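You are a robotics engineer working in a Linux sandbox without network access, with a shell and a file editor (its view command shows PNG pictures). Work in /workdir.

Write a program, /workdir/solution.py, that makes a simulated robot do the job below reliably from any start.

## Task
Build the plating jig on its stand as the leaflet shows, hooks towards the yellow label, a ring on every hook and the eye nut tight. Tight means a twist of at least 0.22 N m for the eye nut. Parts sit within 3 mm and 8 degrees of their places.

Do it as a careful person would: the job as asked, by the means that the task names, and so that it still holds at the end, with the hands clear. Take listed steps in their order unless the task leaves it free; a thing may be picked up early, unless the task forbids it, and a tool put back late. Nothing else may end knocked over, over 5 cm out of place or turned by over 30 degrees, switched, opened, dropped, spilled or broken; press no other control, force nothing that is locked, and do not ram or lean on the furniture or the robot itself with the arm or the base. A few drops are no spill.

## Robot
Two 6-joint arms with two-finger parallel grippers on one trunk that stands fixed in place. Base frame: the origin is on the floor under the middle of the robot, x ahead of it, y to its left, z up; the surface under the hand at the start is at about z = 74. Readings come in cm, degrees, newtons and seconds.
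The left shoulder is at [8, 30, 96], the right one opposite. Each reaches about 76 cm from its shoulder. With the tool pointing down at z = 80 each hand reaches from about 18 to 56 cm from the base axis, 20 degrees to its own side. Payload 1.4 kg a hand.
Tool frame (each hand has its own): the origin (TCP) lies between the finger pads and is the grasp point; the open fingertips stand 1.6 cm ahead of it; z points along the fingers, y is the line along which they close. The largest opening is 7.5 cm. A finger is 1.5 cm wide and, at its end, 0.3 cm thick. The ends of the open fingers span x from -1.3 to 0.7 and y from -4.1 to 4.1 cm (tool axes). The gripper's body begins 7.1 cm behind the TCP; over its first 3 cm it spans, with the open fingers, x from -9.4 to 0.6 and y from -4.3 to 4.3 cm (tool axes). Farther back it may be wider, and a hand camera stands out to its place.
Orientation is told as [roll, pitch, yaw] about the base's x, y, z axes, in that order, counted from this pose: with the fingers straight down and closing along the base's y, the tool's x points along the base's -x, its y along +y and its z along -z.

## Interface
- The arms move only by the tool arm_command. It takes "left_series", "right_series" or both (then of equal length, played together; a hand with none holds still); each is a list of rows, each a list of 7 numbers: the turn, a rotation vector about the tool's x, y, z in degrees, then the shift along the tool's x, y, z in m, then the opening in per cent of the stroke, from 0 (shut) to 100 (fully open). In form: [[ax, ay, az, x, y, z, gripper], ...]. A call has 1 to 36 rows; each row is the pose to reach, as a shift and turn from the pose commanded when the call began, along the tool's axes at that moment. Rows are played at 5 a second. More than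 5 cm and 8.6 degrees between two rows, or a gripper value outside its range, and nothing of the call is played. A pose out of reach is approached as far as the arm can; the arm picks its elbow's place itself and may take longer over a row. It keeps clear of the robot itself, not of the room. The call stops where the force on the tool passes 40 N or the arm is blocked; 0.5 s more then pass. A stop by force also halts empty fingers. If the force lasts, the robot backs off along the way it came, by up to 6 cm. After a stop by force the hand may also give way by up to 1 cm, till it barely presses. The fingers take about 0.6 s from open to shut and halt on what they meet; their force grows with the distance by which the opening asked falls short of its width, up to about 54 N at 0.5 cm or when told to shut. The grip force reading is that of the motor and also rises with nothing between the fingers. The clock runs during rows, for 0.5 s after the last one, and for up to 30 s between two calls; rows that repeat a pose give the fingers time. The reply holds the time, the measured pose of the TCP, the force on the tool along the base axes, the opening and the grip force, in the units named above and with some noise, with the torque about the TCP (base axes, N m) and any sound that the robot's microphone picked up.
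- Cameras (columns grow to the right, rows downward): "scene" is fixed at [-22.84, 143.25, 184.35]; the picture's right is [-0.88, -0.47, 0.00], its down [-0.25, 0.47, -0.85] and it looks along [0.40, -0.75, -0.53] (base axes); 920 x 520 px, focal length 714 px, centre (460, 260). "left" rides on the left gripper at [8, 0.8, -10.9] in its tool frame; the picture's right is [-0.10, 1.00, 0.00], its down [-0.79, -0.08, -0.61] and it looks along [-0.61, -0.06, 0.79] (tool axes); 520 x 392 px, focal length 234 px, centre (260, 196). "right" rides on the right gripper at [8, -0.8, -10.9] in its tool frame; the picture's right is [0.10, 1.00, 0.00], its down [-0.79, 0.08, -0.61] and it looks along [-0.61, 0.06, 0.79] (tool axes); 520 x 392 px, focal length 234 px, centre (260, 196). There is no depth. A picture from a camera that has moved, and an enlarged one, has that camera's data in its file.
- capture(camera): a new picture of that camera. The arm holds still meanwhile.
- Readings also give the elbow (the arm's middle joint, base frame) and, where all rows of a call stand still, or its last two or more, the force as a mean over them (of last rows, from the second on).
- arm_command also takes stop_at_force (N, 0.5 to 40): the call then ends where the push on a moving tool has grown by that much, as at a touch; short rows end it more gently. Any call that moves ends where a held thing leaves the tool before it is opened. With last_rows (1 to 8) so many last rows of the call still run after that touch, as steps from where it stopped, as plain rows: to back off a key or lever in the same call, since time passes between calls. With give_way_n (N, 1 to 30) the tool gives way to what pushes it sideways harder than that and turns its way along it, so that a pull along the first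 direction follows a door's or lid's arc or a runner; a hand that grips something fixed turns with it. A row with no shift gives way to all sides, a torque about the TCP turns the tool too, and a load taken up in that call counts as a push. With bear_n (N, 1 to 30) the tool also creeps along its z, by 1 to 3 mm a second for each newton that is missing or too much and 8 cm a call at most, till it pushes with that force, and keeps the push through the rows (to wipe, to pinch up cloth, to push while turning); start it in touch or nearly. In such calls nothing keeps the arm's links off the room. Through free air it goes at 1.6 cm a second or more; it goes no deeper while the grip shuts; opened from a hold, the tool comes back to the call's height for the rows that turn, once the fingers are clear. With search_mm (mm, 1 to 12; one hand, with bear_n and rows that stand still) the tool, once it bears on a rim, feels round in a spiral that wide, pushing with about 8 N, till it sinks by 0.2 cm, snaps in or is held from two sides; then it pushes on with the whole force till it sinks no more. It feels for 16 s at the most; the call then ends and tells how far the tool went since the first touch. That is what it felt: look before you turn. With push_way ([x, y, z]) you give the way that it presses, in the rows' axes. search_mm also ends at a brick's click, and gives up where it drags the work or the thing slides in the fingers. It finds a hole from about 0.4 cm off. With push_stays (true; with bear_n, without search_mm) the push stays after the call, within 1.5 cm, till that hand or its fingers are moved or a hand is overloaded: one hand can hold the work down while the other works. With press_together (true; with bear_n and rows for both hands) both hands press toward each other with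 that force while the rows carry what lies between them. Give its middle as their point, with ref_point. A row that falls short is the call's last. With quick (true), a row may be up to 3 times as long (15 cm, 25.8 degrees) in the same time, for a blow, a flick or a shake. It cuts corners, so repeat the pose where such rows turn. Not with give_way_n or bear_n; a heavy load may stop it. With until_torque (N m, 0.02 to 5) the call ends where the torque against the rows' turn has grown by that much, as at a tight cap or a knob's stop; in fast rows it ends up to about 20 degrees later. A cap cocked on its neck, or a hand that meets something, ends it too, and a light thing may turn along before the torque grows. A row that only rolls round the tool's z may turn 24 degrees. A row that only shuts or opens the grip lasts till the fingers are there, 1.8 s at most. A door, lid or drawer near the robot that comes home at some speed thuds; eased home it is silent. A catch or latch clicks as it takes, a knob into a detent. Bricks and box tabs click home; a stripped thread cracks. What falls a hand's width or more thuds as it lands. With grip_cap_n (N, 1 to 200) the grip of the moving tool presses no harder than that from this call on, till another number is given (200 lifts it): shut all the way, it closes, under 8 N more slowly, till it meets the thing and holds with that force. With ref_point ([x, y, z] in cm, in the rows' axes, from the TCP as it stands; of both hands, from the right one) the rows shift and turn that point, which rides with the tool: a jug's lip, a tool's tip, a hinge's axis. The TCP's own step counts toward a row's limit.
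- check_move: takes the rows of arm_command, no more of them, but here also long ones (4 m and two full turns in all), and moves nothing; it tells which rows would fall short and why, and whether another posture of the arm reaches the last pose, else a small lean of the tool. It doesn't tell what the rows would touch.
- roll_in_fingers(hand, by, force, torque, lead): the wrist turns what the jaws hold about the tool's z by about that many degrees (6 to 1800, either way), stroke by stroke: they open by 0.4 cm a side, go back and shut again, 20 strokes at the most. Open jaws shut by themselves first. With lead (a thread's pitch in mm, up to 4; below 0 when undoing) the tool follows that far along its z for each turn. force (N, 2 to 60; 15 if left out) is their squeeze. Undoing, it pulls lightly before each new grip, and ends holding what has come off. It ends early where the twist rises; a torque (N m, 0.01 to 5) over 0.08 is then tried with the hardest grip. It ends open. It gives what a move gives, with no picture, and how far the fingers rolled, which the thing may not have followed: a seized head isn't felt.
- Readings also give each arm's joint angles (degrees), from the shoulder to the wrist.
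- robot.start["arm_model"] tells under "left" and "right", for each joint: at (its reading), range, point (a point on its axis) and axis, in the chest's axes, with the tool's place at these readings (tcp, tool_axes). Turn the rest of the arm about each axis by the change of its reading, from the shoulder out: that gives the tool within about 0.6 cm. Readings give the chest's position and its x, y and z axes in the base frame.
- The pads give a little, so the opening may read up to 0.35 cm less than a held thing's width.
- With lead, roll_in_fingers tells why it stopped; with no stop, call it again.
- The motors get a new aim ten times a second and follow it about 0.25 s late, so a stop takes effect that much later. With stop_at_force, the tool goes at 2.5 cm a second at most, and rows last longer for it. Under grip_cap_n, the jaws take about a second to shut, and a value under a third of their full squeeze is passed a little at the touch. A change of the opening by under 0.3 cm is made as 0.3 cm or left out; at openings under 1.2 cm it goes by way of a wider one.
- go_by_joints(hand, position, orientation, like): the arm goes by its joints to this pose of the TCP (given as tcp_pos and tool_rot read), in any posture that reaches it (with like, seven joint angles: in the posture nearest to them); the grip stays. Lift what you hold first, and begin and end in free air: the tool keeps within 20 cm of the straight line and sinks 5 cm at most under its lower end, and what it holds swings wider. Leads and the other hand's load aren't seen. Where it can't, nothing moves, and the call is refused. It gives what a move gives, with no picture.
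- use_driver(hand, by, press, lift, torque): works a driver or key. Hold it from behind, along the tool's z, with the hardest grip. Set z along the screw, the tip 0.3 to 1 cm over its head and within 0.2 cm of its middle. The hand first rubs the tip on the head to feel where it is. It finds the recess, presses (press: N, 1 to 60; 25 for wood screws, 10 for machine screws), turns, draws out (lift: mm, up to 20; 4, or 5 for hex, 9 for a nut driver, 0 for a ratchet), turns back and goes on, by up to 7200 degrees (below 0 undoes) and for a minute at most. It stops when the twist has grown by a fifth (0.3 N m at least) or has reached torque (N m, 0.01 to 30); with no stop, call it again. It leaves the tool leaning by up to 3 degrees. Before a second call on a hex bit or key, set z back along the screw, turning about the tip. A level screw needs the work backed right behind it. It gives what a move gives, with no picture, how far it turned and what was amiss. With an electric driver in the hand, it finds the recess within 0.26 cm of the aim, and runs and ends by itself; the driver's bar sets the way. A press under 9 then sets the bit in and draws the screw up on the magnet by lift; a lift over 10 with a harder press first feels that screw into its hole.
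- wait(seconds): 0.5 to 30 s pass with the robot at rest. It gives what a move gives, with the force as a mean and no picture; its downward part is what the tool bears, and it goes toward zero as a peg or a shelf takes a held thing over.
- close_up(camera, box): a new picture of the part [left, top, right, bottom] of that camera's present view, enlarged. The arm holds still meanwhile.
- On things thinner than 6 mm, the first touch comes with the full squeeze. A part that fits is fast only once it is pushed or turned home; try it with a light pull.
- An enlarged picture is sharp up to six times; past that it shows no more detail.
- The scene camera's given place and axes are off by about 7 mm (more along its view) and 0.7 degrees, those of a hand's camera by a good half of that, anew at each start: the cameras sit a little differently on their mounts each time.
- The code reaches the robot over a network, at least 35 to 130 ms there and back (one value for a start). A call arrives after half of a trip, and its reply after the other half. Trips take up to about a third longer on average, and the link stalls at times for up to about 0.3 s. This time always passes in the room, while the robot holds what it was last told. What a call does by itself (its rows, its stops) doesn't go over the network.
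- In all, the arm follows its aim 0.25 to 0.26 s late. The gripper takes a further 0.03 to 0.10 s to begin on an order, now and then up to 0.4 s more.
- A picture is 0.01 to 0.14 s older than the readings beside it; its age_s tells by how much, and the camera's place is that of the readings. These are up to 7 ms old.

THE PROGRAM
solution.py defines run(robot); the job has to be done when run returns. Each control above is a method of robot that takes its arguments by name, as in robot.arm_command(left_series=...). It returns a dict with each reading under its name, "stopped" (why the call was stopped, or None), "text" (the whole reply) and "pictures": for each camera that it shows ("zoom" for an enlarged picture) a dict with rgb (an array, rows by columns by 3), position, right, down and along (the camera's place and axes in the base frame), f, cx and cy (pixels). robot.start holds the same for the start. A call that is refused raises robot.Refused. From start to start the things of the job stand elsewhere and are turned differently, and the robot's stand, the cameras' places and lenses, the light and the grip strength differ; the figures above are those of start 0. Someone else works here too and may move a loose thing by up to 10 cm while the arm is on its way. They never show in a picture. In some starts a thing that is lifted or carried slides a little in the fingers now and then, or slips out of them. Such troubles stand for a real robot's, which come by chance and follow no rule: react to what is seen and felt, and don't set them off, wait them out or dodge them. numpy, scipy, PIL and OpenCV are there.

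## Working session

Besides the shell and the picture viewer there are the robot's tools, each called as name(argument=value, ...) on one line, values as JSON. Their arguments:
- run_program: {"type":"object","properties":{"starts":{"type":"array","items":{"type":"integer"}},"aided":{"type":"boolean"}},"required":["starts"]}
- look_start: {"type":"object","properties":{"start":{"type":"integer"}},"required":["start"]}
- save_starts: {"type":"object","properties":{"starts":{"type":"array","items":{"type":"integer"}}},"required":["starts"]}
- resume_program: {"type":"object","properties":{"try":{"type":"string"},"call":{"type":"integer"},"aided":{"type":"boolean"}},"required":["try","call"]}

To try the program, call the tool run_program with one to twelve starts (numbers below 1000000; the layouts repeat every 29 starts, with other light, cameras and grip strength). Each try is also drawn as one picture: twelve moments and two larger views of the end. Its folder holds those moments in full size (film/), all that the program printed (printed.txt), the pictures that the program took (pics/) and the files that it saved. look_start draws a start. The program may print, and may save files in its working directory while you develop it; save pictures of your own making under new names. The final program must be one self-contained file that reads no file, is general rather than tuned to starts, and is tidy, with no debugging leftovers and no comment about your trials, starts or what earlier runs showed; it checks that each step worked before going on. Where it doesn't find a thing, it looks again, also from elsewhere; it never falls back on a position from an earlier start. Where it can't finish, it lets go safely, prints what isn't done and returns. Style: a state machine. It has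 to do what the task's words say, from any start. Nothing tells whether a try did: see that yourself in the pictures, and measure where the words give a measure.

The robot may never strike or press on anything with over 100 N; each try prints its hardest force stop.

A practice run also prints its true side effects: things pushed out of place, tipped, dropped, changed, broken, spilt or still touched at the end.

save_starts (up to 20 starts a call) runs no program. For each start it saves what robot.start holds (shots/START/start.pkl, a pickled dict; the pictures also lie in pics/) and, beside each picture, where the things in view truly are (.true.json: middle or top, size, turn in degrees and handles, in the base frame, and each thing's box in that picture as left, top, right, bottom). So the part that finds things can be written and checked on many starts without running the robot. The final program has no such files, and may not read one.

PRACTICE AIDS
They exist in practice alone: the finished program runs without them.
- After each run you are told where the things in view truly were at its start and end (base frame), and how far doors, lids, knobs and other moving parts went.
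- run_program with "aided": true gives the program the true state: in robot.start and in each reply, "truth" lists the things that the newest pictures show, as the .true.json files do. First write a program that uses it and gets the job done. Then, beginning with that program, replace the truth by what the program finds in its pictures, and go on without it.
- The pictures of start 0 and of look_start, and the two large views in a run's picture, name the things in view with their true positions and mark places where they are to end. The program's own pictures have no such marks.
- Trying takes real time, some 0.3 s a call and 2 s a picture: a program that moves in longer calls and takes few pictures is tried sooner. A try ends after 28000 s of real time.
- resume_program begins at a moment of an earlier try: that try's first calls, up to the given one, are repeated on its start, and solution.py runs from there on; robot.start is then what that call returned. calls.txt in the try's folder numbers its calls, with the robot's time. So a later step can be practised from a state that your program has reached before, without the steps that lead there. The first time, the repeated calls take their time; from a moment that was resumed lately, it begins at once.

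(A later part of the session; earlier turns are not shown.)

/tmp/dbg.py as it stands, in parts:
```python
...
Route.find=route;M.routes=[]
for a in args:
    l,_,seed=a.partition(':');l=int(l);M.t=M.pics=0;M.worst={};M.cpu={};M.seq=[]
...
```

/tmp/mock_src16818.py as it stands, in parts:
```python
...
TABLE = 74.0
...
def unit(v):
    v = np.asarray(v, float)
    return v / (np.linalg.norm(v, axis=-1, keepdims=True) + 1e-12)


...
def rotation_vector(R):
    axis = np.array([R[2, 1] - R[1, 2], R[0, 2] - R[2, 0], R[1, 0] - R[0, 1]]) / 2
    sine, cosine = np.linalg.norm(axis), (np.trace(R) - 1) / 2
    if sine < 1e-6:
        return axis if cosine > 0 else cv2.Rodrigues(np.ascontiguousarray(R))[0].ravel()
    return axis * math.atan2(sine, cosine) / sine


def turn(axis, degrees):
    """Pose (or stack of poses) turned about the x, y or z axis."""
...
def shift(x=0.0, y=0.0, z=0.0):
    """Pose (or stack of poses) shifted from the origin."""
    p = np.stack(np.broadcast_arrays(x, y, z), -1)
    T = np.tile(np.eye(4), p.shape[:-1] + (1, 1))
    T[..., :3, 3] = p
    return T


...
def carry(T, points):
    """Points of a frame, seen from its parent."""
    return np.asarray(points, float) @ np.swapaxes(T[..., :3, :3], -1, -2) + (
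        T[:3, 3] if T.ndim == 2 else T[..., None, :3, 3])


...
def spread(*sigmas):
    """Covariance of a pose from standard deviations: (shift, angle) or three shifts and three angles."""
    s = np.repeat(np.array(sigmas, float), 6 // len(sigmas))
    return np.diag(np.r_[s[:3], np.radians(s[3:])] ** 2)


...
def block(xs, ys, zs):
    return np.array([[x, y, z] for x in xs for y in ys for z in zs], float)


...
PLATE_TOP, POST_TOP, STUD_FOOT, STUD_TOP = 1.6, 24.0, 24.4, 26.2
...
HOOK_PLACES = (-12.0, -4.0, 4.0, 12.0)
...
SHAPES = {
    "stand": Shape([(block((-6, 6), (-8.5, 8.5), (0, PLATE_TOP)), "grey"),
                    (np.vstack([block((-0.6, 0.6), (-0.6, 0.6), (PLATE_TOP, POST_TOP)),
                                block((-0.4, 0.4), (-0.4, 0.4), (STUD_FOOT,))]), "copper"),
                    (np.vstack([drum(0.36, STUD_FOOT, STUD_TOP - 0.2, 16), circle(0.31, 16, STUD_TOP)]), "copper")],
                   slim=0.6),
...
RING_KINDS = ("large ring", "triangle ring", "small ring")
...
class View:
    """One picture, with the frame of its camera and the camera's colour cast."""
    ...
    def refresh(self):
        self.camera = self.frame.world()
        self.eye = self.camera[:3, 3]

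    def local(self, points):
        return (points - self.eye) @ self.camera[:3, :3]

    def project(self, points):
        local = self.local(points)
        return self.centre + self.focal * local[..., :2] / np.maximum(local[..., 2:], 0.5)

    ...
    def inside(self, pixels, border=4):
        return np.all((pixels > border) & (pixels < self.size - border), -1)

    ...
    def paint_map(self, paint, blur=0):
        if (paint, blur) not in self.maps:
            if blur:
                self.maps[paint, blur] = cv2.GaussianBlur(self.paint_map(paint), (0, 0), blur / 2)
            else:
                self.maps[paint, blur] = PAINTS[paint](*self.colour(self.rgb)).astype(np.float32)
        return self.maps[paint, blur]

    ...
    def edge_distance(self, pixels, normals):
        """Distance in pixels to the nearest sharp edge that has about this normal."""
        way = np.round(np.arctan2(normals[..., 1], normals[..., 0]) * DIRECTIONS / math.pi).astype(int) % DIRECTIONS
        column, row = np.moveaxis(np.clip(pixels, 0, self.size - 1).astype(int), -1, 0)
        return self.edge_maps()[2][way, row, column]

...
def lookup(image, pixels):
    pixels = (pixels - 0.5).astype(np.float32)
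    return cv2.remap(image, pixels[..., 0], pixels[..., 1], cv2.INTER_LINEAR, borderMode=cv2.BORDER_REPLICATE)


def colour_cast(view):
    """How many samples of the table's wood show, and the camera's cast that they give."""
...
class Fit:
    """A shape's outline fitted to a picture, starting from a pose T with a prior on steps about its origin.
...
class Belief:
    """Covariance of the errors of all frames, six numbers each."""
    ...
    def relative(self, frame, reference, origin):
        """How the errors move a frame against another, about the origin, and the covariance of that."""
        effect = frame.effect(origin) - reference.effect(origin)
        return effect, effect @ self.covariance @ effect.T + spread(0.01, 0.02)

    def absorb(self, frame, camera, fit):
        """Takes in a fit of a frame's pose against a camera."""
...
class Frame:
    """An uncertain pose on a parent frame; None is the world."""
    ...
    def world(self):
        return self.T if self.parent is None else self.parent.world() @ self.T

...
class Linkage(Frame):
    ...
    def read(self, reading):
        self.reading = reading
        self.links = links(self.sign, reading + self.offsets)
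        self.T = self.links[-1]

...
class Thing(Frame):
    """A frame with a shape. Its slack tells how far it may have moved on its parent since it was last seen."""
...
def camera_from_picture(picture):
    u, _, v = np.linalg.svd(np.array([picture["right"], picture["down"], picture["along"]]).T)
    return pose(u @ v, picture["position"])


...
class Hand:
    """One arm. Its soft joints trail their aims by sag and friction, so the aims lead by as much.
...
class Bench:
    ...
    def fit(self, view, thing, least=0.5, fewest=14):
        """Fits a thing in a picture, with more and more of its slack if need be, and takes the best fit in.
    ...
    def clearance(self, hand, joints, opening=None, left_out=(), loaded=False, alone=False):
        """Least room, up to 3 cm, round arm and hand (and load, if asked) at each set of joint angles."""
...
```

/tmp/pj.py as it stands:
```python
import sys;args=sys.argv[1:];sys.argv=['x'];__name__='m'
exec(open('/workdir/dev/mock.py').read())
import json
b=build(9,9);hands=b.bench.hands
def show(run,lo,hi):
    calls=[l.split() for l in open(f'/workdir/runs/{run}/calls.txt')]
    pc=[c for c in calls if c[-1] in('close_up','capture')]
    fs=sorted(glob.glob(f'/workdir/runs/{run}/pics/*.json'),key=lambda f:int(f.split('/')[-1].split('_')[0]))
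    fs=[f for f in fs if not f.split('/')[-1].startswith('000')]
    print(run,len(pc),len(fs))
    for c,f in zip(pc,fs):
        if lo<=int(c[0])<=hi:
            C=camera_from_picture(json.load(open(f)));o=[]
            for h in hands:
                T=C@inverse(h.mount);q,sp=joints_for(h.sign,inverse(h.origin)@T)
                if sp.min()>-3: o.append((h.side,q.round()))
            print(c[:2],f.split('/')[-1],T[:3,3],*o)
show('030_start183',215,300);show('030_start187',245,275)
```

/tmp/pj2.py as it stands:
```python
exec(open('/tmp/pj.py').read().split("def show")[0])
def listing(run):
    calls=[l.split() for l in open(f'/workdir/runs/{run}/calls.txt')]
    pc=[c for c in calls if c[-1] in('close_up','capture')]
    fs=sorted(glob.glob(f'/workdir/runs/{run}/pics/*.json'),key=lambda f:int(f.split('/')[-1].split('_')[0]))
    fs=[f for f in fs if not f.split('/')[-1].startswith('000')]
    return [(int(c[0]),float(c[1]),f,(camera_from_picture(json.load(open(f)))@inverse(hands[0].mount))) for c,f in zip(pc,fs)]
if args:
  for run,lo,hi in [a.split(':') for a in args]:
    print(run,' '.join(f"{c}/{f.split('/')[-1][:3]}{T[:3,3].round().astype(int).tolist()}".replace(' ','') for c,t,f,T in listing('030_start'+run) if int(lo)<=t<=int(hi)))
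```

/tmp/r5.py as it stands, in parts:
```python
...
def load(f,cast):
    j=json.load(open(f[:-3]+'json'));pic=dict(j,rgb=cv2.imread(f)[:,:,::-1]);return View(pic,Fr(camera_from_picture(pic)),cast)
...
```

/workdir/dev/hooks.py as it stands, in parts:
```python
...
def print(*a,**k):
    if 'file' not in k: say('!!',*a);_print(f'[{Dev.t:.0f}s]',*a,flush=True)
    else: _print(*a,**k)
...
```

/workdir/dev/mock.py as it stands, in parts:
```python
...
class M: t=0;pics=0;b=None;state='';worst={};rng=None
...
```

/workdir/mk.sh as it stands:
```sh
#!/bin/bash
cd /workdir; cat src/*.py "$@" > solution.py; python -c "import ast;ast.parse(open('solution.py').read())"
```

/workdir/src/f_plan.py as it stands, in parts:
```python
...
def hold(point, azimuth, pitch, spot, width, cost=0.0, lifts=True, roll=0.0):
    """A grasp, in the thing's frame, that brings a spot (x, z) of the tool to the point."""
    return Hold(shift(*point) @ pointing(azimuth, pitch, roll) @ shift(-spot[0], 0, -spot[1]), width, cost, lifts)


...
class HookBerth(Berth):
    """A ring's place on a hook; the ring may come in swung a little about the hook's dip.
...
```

```bash
cd /workdir && sed -n '/^class Thing/,/^class /p' src/*.py | head -120; sed -n '/^class Fit/,$p' src/c_vision.py | head -150; sed -n '/^class View/,/def refresh/p' src/c_vision.py
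```

```text
class Thing(Frame):
    """A frame with a shape. Its slack tells how far it may have moved on its parent since it was last seen."""

    def __init__(self, belief, kind, parent, T, doubt):
        self.kind, self.shape, self.tries = kind, SHAPES[kind], Counter()
        super().__init__(belief, parent, T, doubt)

    def put(self, parent, T, doubt, slack=None):
        super().put(parent, T, doubt)
        self.slack, self.put_at = doubt if slack is None else slack, T
        self.lost = self.sought = self.guessed = self.propped = False

    def lose(self, last_seen):
        self.put(None, last_seen, spread(1.0, 10.0))
        self.lost = True

    def support(self):
        return "table" if self.parent is None else self.parent.kind

    def wrenched(self, T):
        """Degrees by which a held ring at the world pose T would have turned against the faces of the fingers."""
        across = (inverse(self.parent.world()) @ T)[1, :3]
        return math.degrees(math.acos(min(max(across @ self.put_at[1, :3], abs(across[0])), 1)))

    def flattened(self):
        """Stages of the turn about its wire by which a ring that is pinched on a skew may lie flat on the pads."""
        line, axis = carry(self.T, self.shape.wire[0]), self.T[:3, 0] * math.copysign(1, self.T[1, 0])
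        pivot, skew = line[np.linalg.norm(line - [0, 0, 0.9], axis=1).argmin()], math.acos(min(axis[1], 1))
        turns = [rotation(share * skew * unit(np.cross(axis, [0, 1, 0]))) for share in (0.5, 1) if 0.3 < skew < 1.2]
        return [shift(*pivot) @ pose(R, (0, 0, 0)) @ shift(*-pivot) @ self.T for R in turns]

    def stir(self, share):
        self.belief.loosen(self, self.slack * share ** 2)

    def corners(self):
        return carry(self.world(), self.shape.corners)


def in_own_axes(doubt, T):
    """A covariance of steps in a parent's frame, as one of steps of the thing at T."""
    back = T[:3, :3].T
    adjoint = np.block([[back, -back @ skew(T[:3, 3])], [np.zeros((3, 3)), back]])
    return adjoint @ doubt @ adjoint.T


# ---------------------------------------------------------------- moving an arm

STROKE, GAPE, LET_GO = 7.5, 2.0, 1.3
FULL_SQUEEZE, LOOSE_SQUEEZE = 200, 10
PLAY = np.array([0.2, 0.03, 0.05, 0.06, 0.08, 0.18])
SOFTNESS = np.array([0.75, 0.8, 0.75, 5.4, 5.4, 5.4])
FRICTION = np.array([0.62, 0.27, 0.56, 0.81, 0.77, 0.94])
FRICTION_PER_TORQUE = np.array([0, 0.156, 0.11, 0.62, 1.3, 0])
OWN_WEIGHTS = ((2, (0, 0, 0), 7.0), (3, (0, 0, 0), 15.0), (6, (-HAND_OFFSET, 0, -10), 5.0))
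LOAD_WEIGHTS = {"bar": 1.66, "nut": 0.6}
RUN_UP = np.array([0.5, 0.7, 0.8, 0.8, 0.7, 0.8])


def pose_from_reading(position, angles):
    roll, pitch, yaw = angles
    return shift(*position) @ turn("z", yaw) @ turn("y", pitch) @ turn("x", roll) @ DOWN


def camera_from_picture(picture):
    u, _, v = np.linalg.svd(np.array([picture["right"], picture["down"], picture["along"]]).T)
    return pose(u @ v, picture["position"])


def wrist_spare(joints):
    """Degrees that the wrist can still rise; less with the elbow stretched, where the robot's own solver strays."""
    return USABLE[3, 1] - joints[..., 3] - 6 * ramp(joints[..., 2], 55, 28)


def between(A, B, spacing=1.0):
    """Poses on the straight way from A to B, A left out."""
    distance, angle = apart(A, B)
    step, count = step_of(inverse(A) @ B), int(max(distance, angle / 3) / spacing) + 1
    return np.array([A @ nudge(step * k / count) for k in range(1, count + 1)])


class Hand:
class Fit:
    """A shape's outline fitted to a picture, starting from a pose T with a prior on steps about its origin.

    The shape's own errors put a floor under the result's certainty, most of all along the line of sight.
    """

    def __init__(self, view, shape, T, others, prior):
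        origin, self.quality, self.count, self.surprise = T[:3, 3], 0.0, 0, 0.0
        floor = spread(0.01, 0.1) + np.pad(np.outer(*[0.01 * (origin - view.eye)] * 2), (0, 3))
        self.step, self.pose = coarse_step(view, shape, T, others, prior + floor), T
        certainty = np.linalg.inv(prior + floor)
        for reach in (5, 4, 3, 2) if shape.pieces else (3, 3, 2):
            place = stepped(T, self.step, origin)
            points, normals, paints = outline(view, shape, place, others, 5.0)
            self.count = len(points)
            if self.count < 10:
                return
            pixels, (offsets, score) = view.project(points), np.zeros((2, self.count))
            sharp, matt = np.isin(paints, SHARP), ~np.isin(paints, SHARP)
            if sharp.any():
                offsets[sharp], score[sharp] = find_sharp_edges(view, pixels[sharp], normals[sharp], reach)
            if matt.any():
                offsets[matt], score[matt] = find_edges(view, pixels[matt], normals[matt], paints[matt], reach)
            slopes = np.c_[view.slopes(points, normals, place[:3, 3]), np.ones(self.count)]
            noise = np.hypot(0.4, shape.rough * view.focal / view.local(points)[:, 2])
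            base = np.zeros((7, 7))
            base[:6, :6], base[6, 6] = certainty, 1 / (0.7 * np.median(noise)) ** 2
            change = np.zeros(7)
            for _ in range(4):
                miss = offsets - slopes @ change
                trust = (score > 0.2) / (1 + (miss / np.maximum(0.5 * reach, 1.5 * noise)) ** 2) ** 2
                weights = trust / noise ** 2 * min(1.0, 30 / (trust.sum() + 1e-9))
                total = base + slopes.T @ (slopes * weights[:, None])
                change = np.linalg.solve(total, slopes.T @ (weights * offsets) - base @ np.r_[self.step, 0])
            self.step = np.r_[self.step[:3] + change[:3],
                              rotation_vector(rotation(change[3:6]) @ rotation(self.step[3:]))]
        total = np.linalg.inv(np.linalg.inv(total)[:6, :6])
        self.pose, self.surprise = stepped(T, self.step, origin), self.step @ certainty @ self.step
        self.quality = np.mean((score > 0.2) & (np.abs(offsets - slopes @ change) < np.maximum(1.2, 1.5 * noise)))
        if not shape.pieces:
            inner = pixels - normals * 0.6 * shape.wire[1] * view.focal / view.local(points)[:, 2:]
            self.quality *= ramp(lookup(view.paint_map(shape.wire[2], 2), inner[None]).mean(), 0.1, 0.3)
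        weight = 0.02 + 0.5 * ramp(self.quality, 0.45, 0.85) ** 2
        damping = weight * np.linalg.inv(np.eye(6) + weight * (total - certainty) @ floor)
        self.information, self.pull = damping @ (total - certainty), damping @ total @ self.step


# ---------------------------------------------------------------- what is believed about the poses

def skew(v):
    return np.array([[0, -v[2], v[1]], [v[2], 0, -v[0]], [-v[1], v[0], 0]])


class Belief:
    """Covariance of the errors of all frames, six numbers each."""

    def __init__(self):
        self.frames, self.covariance = [], np.zeros((0, 0))

    def enrol(self, frame):
        frame.slots = slice(len(self.covariance), len(self.covariance) + 6)
        self.frames.append(frame)
        self.covariance = np.pad(self.covariance, (0, 6))

    def snapshot(self):
        return self.covariance.copy(), [(frame, dict(vars(frame))) for frame in self.frames]

    def restore(self, snapshot):
        self.covariance, self.frames = snapshot[0], [frame for frame, _ in snapshot[1]]
        for frame, state in snapshot[1]:
            vars(frame).update(state)

    def reset(self, frame, doubt):
        self.covariance[frame.slots] = self.covariance[:, frame.slots] = 0
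        self.loosen(frame, doubt)

    def loosen(self, frame, doubt):
        self.covariance[frame.slots, frame.slots] += doubt

    def fade(self, frame, keep, doubt):
        """Lets a frame's offset fade towards zero and its covariance towards the given one."""
        frame.T = nudge(keep * step_of(frame.T))
        self.covariance[frame.slots] *= keep
        self.covariance[:, frame.slots] *= keep
        self.loosen(frame, doubt * (1 - keep ** 2))

    def relative(self, frame, reference, origin):
        """How the errors move a frame against another, about the origin, and the covariance of that."""
        effect = frame.effect(origin) - reference.effect(origin)
        return effect, effect @ self.covariance @ effect.T + spread(0.01, 0.02)

    def absorb(self, frame, camera, fit):
        """Takes in a fit of a frame's pose against a camera."""
        T = frame.world()
        effect, prior = self.relative(frame, camera, T[:3, 3])
        posterior = np.linalg.inv(np.linalg.inv(prior) + fit.information)
        wanted = inverse(camera.world()) @ stepped(T, posterior @ fit.pull, T[:3, 3])
        gain = self.covariance @ effect.T @ np.linalg.inv(prior)
        self.covariance -= gain @ (prior - posterior) @ gain.T
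        self.covariance = (self.covariance + self.covariance.T) / 2
        for _ in range(2 if np.linalg.norm(fit.step[3:]) > 0.02 else 1):
            goal, now = camera.world() @ wanted, frame.world()
            errors = gain @ np.r_[goal[:3, 3] - now[:3, 3], rotation_vector(goal[:3, :3] @ now[:3, :3].T)]
            for each in self.frames:
                each.correct(errors[each.slots])


class Frame:
    """An uncertain pose on a parent frame; None is the world."""

    kind = "hand"

    def __init__(self, belief, parent, T, doubt):
        self.belief = belief
        belief.enrol(self)
        self.put(parent, T, doubt)

    def put(self, parent, T, doubt):
        self.parent, self.T = parent, T
        self.belief.reset(self, doubt)

    def world(self):
        return self.T if self.parent is None else self.parent.world() @ self.T

    def correct(self, errors):
        self.T = self.T @ nudge(errors)

    def own_effect(self, origin):
        T = self.world()
        R = T[:3, :3]
        return np.block([[R, skew(T[:3, 3] - origin) @ R], [np.zeros((3, 3)), R]])

    def effect(self, origin):
        """This frame's step about the origin, in world axes, per error of every frame."""
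        effect = np.zeros((6, len(self.belief.covariance))) if self.parent is None else self.parent.effect(origin)
        effect[:, self.slots] = self.own_effect(origin)
        return effect


class Linkage(Frame):
    """An arm from its base to its tool; its errors are the offsets of the joint readings."""

    def __init__(self, belief, base, sign, reading):
        self.sign, self.offsets = sign, np.zeros(6)
        super().__init__(belief, base, np.eye(4), np.diag(np.radians([1.5, 1.0, 1.5, 2.0, 2.5, 3.0]) ** 2))
        self.read(reading)

    def read(self, reading):
        self.reading = reading
        self.links = links(self.sign, reading + self.offsets)
class View:
    """One picture, with the frame of its camera and the camera's colour cast."""

    def __init__(self, picture, frame, cast):
        self.rgb, self.frame, self.cast = picture["rgb"].astype(np.float32), frame, cast
        self.focal, self.centre = picture["f"], np.array([picture["cx"], picture["cy"]])
        self.size = np.array(self.rgb.shape[1::-1])
        self.maps = {}
        self.refresh()

    def refresh(self):
```

```bash
cd /workdir && cat > /tmp/ms.py <<'E'
import sys;A=sys.argv[1:];sys.argv=['x']
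exec(open('/tmp/pj2.py').read())
from PIL import Image
def measure(start,sx,sy,yaws,ks):
    L=listing([r.split('/')[-1] for r in glob.glob(f'/workdir/runs/03*_start{start}')][0])[-12:];out=[]
    for k in ks:
        f=L[k][2];pic=json.load(open(f));pic['rgb']=np.array(Image.open(f[:-4]+'png').convert('RGB'))
        place,level=sorted(HOOK_PLACES)[k//3],k%3;kind=RING_KINDS[level]
        bel=Belief();C=camera_from_picture(pic);cam=Frame(bel,None,C,spread(0.5,1.5));view=View(pic,cam,np.zeros(3))
        seen,cast=colour_cast(view);view.cast=cast if seen>0 else view.cast
        bar=Thing(bel,'bar',None,shift(sx,sy,TABLE+PLATE_TOP+6+7.6*level)@turn('z',yaws[level]+90),spread(0.03,0.3))
        berth=HookBerth(kind,bar,place);ring=Thing(bel,kind,bar,berth.rest,spread(0.25,0.15,0.1,5,4,10))
        line=carry(ring.world(),SHAPES[kind].wire[0][::2]);arm=carry(bar.world(),block((0,),np.linspace(place-3,place+.5,8) if place>0 else np.linspace(place-.5,place+3,8),(0.8,)))
        best=[]
        for a in np.arange(-7,7,.3):
          for c in np.arange(-7,7,.3):
            cam.T=C@turn('x',a)@turn('y',c);view.refresh();px=view.project(line);n=unit(np.roll(px,1,0)-np.roll(px,-1,0))[...,::-1]*[-1,1]
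            half=n*SHAPES[kind].wire[1]*view.focal/view.local(line)[:,2:]
            s=np.mean([view.inside(r)/(1+(view.edge_distance(r[None],n[None])/4)**2) for r in(px+half,px-half)])+0.3*lookup(view.paint_map('green',1),view.project(arm)[None]).mean()
            best.append((s,a,c))
        s,a,c=max(best);cam.T=C@turn('x',a)@turn('y',c);q=[]
        for t,o in((ring,bar),(bar,ring),(ring,bar)):
            view.refresh();T=t.world();fit=Fit(view,t.shape,T,[(o.shape,o.world())],bel.relative(t,cam,T[:3,3])[1]);q.append(round(fit.quality,2))
            if fit.quality>0.5: bel.absorb(t,cam,fit)
        print(start,k,kind,place,'cam',round(a,1),round(c,1),q,'rot vs bar',np.degrees(rotation_vector(ring.T[:3,:3])),'off',(ring.T-berth.rest)[:3,3].round(2),flush=True)
if not A:
  measure(187,54.5,3.5,(-91,-91,-97),(9,6));measure(181,54.5,13.5,(-91,-91,-93),(9,));measure(186,59.5,3.5,(-90,-95,-92),(9,7));measure(184,54.5,13.5,(-91,-88,-92),(11,))
E
grep -n '"green"\|def paint_map' src/*.py | head -5; OMP_NUM_THREADS=1 timeout 100 python /tmp/ms.py
```

```text
src/b_shapes.py:94:        grazing = 0.14 * (self.paints[self.owner] == "green") * np.linalg.norm(eye - self.ends.mean(1), axis=1)
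src/b_shapes.py:119:    pieces = [(np.vstack(hub), "green")]
src/b_shapes.py:120:    pieces += [(np.array([(x, sign * y, z) for x, z in section for y in (1.4, 13.0)]), "green") for sign in (1, -1)]
src/c_vision.py:8:    "green": lambda red, warm, light: ramp(-red, 0.05, 0.35),
src/c_vision.py:57:    def paint_map(self, paint, blur=0):
187 9 large ring 12.0 cam 2.3 -0.4 [np.float64(0.89), np.float64(0.75), np.float64(0.92)] rot vs bar [ 0.2 -0.4  2.1] off [-0.2 -0.  -0. ]
187 6 large ring 4.0 cam 3.5 0.5 [np.float64(0.88), np.float64(0.77), np.float64(0.88)] rot vs bar [ 0.3 -0.5  0.6] off [ 0.1 -0.   0.1]
181 9 large ring 12.0 cam 0.5 -0.7 [np.float64(0.92), np.float64(0.85), np.float64(0.94)] rot vs bar [-1.3 -0.2  1.3] off [0. 0. 0.]
186 9 large ring 12.0 cam 0.5 -0.4 [np.float64(0.84), np.float64(0.84), np.float64(0.82)] rot vs bar [ 0.4 -0.2  0.1] off [-0.1 -0.1 -0. ]
186 7 triangle ring 4.0 cam 0.8 -1.0 [np.float64(0.81), np.float64(0.63), np.float64(0.79)] rot vs bar [ 1.7  1.6 -1.1] off [ 0. -0.  0.]
184 11 small ring 12.0 cam 0.8 1.1 [np.float64(0.92), np.float64(0.91), np.float64(0.9)] rot vs bar [ 0.2  2.9 -1.1] off [-0.  0.  0.]
```

```bash
cd /workdir && ./mk.sh && awk 'length>120{print FILENAME": "FNR}' src/*.py; export OMP_NUM_THREADS=1 N=1; (for L in 14 16 19 21 23; do timeout 80 python -u /tmp/dbg.py $L; done > /tmp/m1.txt 2>&1 &
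for L in 15 17 18 20 22; do timeout 80 python -u /tmp/dbg.py $L; done > /tmp/m2.txt 2>&1 ; wait); grep -hv "^(" /tmp/m1.txt /tmp/m2.txt | sed 's/np.float64//g; s/<face_nut>//g' | cut -c1-330
```

```text
--- 14 [44.5 18.5]
The jig is built.
Ltu Ltu~ Lba Lla Rla Rla Lla Ltu Lba~ Lba Rtr Ltr Rtr =Ltr Rtr Ltu Lba~ Lba Rsm Rsm Lsm Lsm Lwa Lnu     | t 1190 pics 258 {'seat': ((-1.42), 'sm'), 'release': ((-1.81), 'sm')} {'choose': 39, 'reach': 5, 'bring': 10}
--- 16 [59.5  3.5]
The jig is built.
Ltu Rnu~ Lba Rla Lla Rla Rla Ltu Lba~ Lba Rtr Rtr Rtr Rtr Ltu Lba~ Lba Rsm Rsm Rsm =Lsm Rsm Lwa Lnu  | t 1100 pics 253 {'seat': ((-0.81), 'tr'), 'release': ((-1.14), 'tr'), 'reach': ((-0.09), 'tr')} {'choose': 27, 'bring': 11}
--- 19 [49.5 18.5]
The jig is built.
Ltu Lba~ Lba Lla Rla Lla Rla Ltu Lba Rtr Ltr Ltr Rtr Ltu Lba~ Lba Rsm Rsm Lsm Lsm Lwa Lnu     | t 1106 pics 249 {'seat': ((-0.42), 'sm'), 'release': ((-0.42), 'sm')} {'choose': 33, 'reach': 5, 'bring': 10}
--- 21 [54.5 18.5]
put_aside: there is no room for the bar
put_aside: there is no room for the bar
The jig is built.
Ltu Lba <put_aside> Lba Lla Rla Rla Lla Ltu Lba Rtr Rtr Rtr Rtr Ltu Lba Rsm Rsm Lsm Lsm Lwa Lnu     | t 1058 pics 244 {} {'choose': 20, 'reach': 4, 'bring': 8, 'put_aside': 8}
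--- 23 [54.5  8.5]
The jig is built.
Ltu Lba> Lba Rla Lla Lla Rla Ltu Lba Ltr Rtr Ltr Rtr Ltu Lba~ Lba Rsm Rsm Lsm Lsm Lwa Lnu     | t 1118 pics 249 {'seat': ((-0.06), 'sm'), 'release': ((-1.74), 'sm'), 'review': ((-1.23), None)} {'choose': 26, 'reach': 3, 'bring': 9}
--- 15 [49.5 23.5]
The jig is built.
Ltu Lba~ Lba <put_aside> Lba Rla Lla Rla Lla Ltu Lba~ Lba Rtr Ltr Ltr Ltr Ltu Lba~ Lba Rsm Rsm Lsm Lsm Lwa Lnu     | t 1176 pics 257 {'seat': ((-0.93), 'tr'), 'release': ((-1.48), 'tr')} {'choose': 45, 'reach': 5, 'bring': 8}
--- 17 [49.5 13.5]
The jig is built.
Ltu Lba~ Lba Lla Rla Lla Rla Ltu Lba~ Lba Rtr Ltr Ltr Rtr Ltu Lba~ Lba Rsm Rsm Lsm Lsm Lwa Lnu     | t 1154 pics 256 {} {'choose': 42, 'reach': 4, 'bring': 10}
--- 18 [54.5  8.5]
The jig is built.
Ltu Lnu~ Lba~ Lba Lla Rla Rla Lla Ltu Lba~ Lba Ltr Rtr Ltr Rtr =Ltr Ltu Lba~ Lba~ Lba Rsm Rsm Lsm Lsm Lwa Lnu     | t 1210 pics 265 {'review': ((-0.12), None), 'slide': ((-0.18), 'wa'), 'thread': ((-1.19), 'nu'), 'release': ((-3.21), 'nu')} {'choose': 47, 'reach': 4, 'bring': 8}
--- 20 [59.5 13.5]
The jig is built.
Ltu Lba> Lba~ Lba Rla Lla Lla Rla Ltu Lba Rtr Rtr Rtr Rtr =Ltr Ltu Lba~ Lba Rsm Rsm Rsm Lsm Lwa Lnu     | t 1129 pics 254 {'review': ((-0.9), None)} {'choose': 26, 'reach': 6, 'bring': 7}
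--- 22 [49.5 23.5]
The jig is built.
Ltu Lwa~ Lba~ Lba Rla Lla Lla Rla Ltu Lba~ Lba Rtr Ltr Ltr Rtr =Ltr Ltu Lba~ Lba Rsm Rsm Lsm Lsm Lwa Lnu     | t 1220 pics 261 {'seat': ((-1.68), 'tr'), 'release': ((-1.94), 'tr')} {'choose': 44, 'reach': 5, 'bring': 9}
```

```bash
cd /workdir && cat > /tmp/dbg2.py <<'E'
src2=open('/tmp/dbg.py').read().replace("for a in args:","""_play=Hand.play
def play2(self,aims,**o):
    p=M.b.plan
    if p is not None and p.thing.kind=='nut' and M.state in('thread','release'):
        be=M.b.bench;a=be.clearance(self,np.array(aims),left_out=[p.thing],opening=self.width,alone=True).min();c=be.clearance(self,np.array(aims),left_out=[p.thing],opening=self.width).min()
        print('   ',M.state,self.side,p.hold.cost,round(a,2),round(c,2),np.array(aims)[-1])
    return _play(self,aims,**o)
Hand.play=play2
for a in args:""")
exec(src2)
E
OMP_NUM_THREADS=1 N=1 timeout 75 python -u /tmp/dbg2.py 18 | grep -v "^(" | cut -c1-200
```

```text
--- 18 [54.5  8.5]
    release left 0 2.38 2.38 [  2.1  41.4  92.3  31.2  90.2 -12.2]
    release left 0 2.66 2.66 [  2.   36.   91.5  37.3  90.2 -12.3]
    thread right 0 3.0 3.0 [ 18.5  23.3  53.3  67.4  57.1 -39. ]
    thread left 0 2.62 2.62 [ 30.8  28.2  64.1  35.7 120.3  21.8]
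    thread right 0 3.0 2.41 [43.2  4.  81.7 45.8 97.4  4.7]
    thread left 0 1.14 -1.19 [ 30.8  27.7  68.2  32.  120.2  21.8]
    release left 0 1.14 -1.0 [ 30.8  27.7  68.2  32.  120.2  21.8]
    release left 0 1.45 -3.21 [ 33.4  22.4  70.   36.4 122.1  23.9]
The jig is built.
Ltu Lnu~ Lba~ Lba Lla Rla Rla Lla Ltu Lba~ Lba Ltr Rtr Ltr Rtr =Ltr Ltu Lba~ Lba~ Lba Rsm Rsm Lsm Lsm Lwa Lnu <face_nut> <face_nut> <face_nut> <face_nut> | t 1210 pics 265 {'review': (np.float64(-0.12
```

```bash
cd /workdir && ./mk.sh && cp -r src /tmp/src_031 && cp solution.py /tmp/sol_031.py && wc -l solution.py
```

```text
2859 solution.py
```

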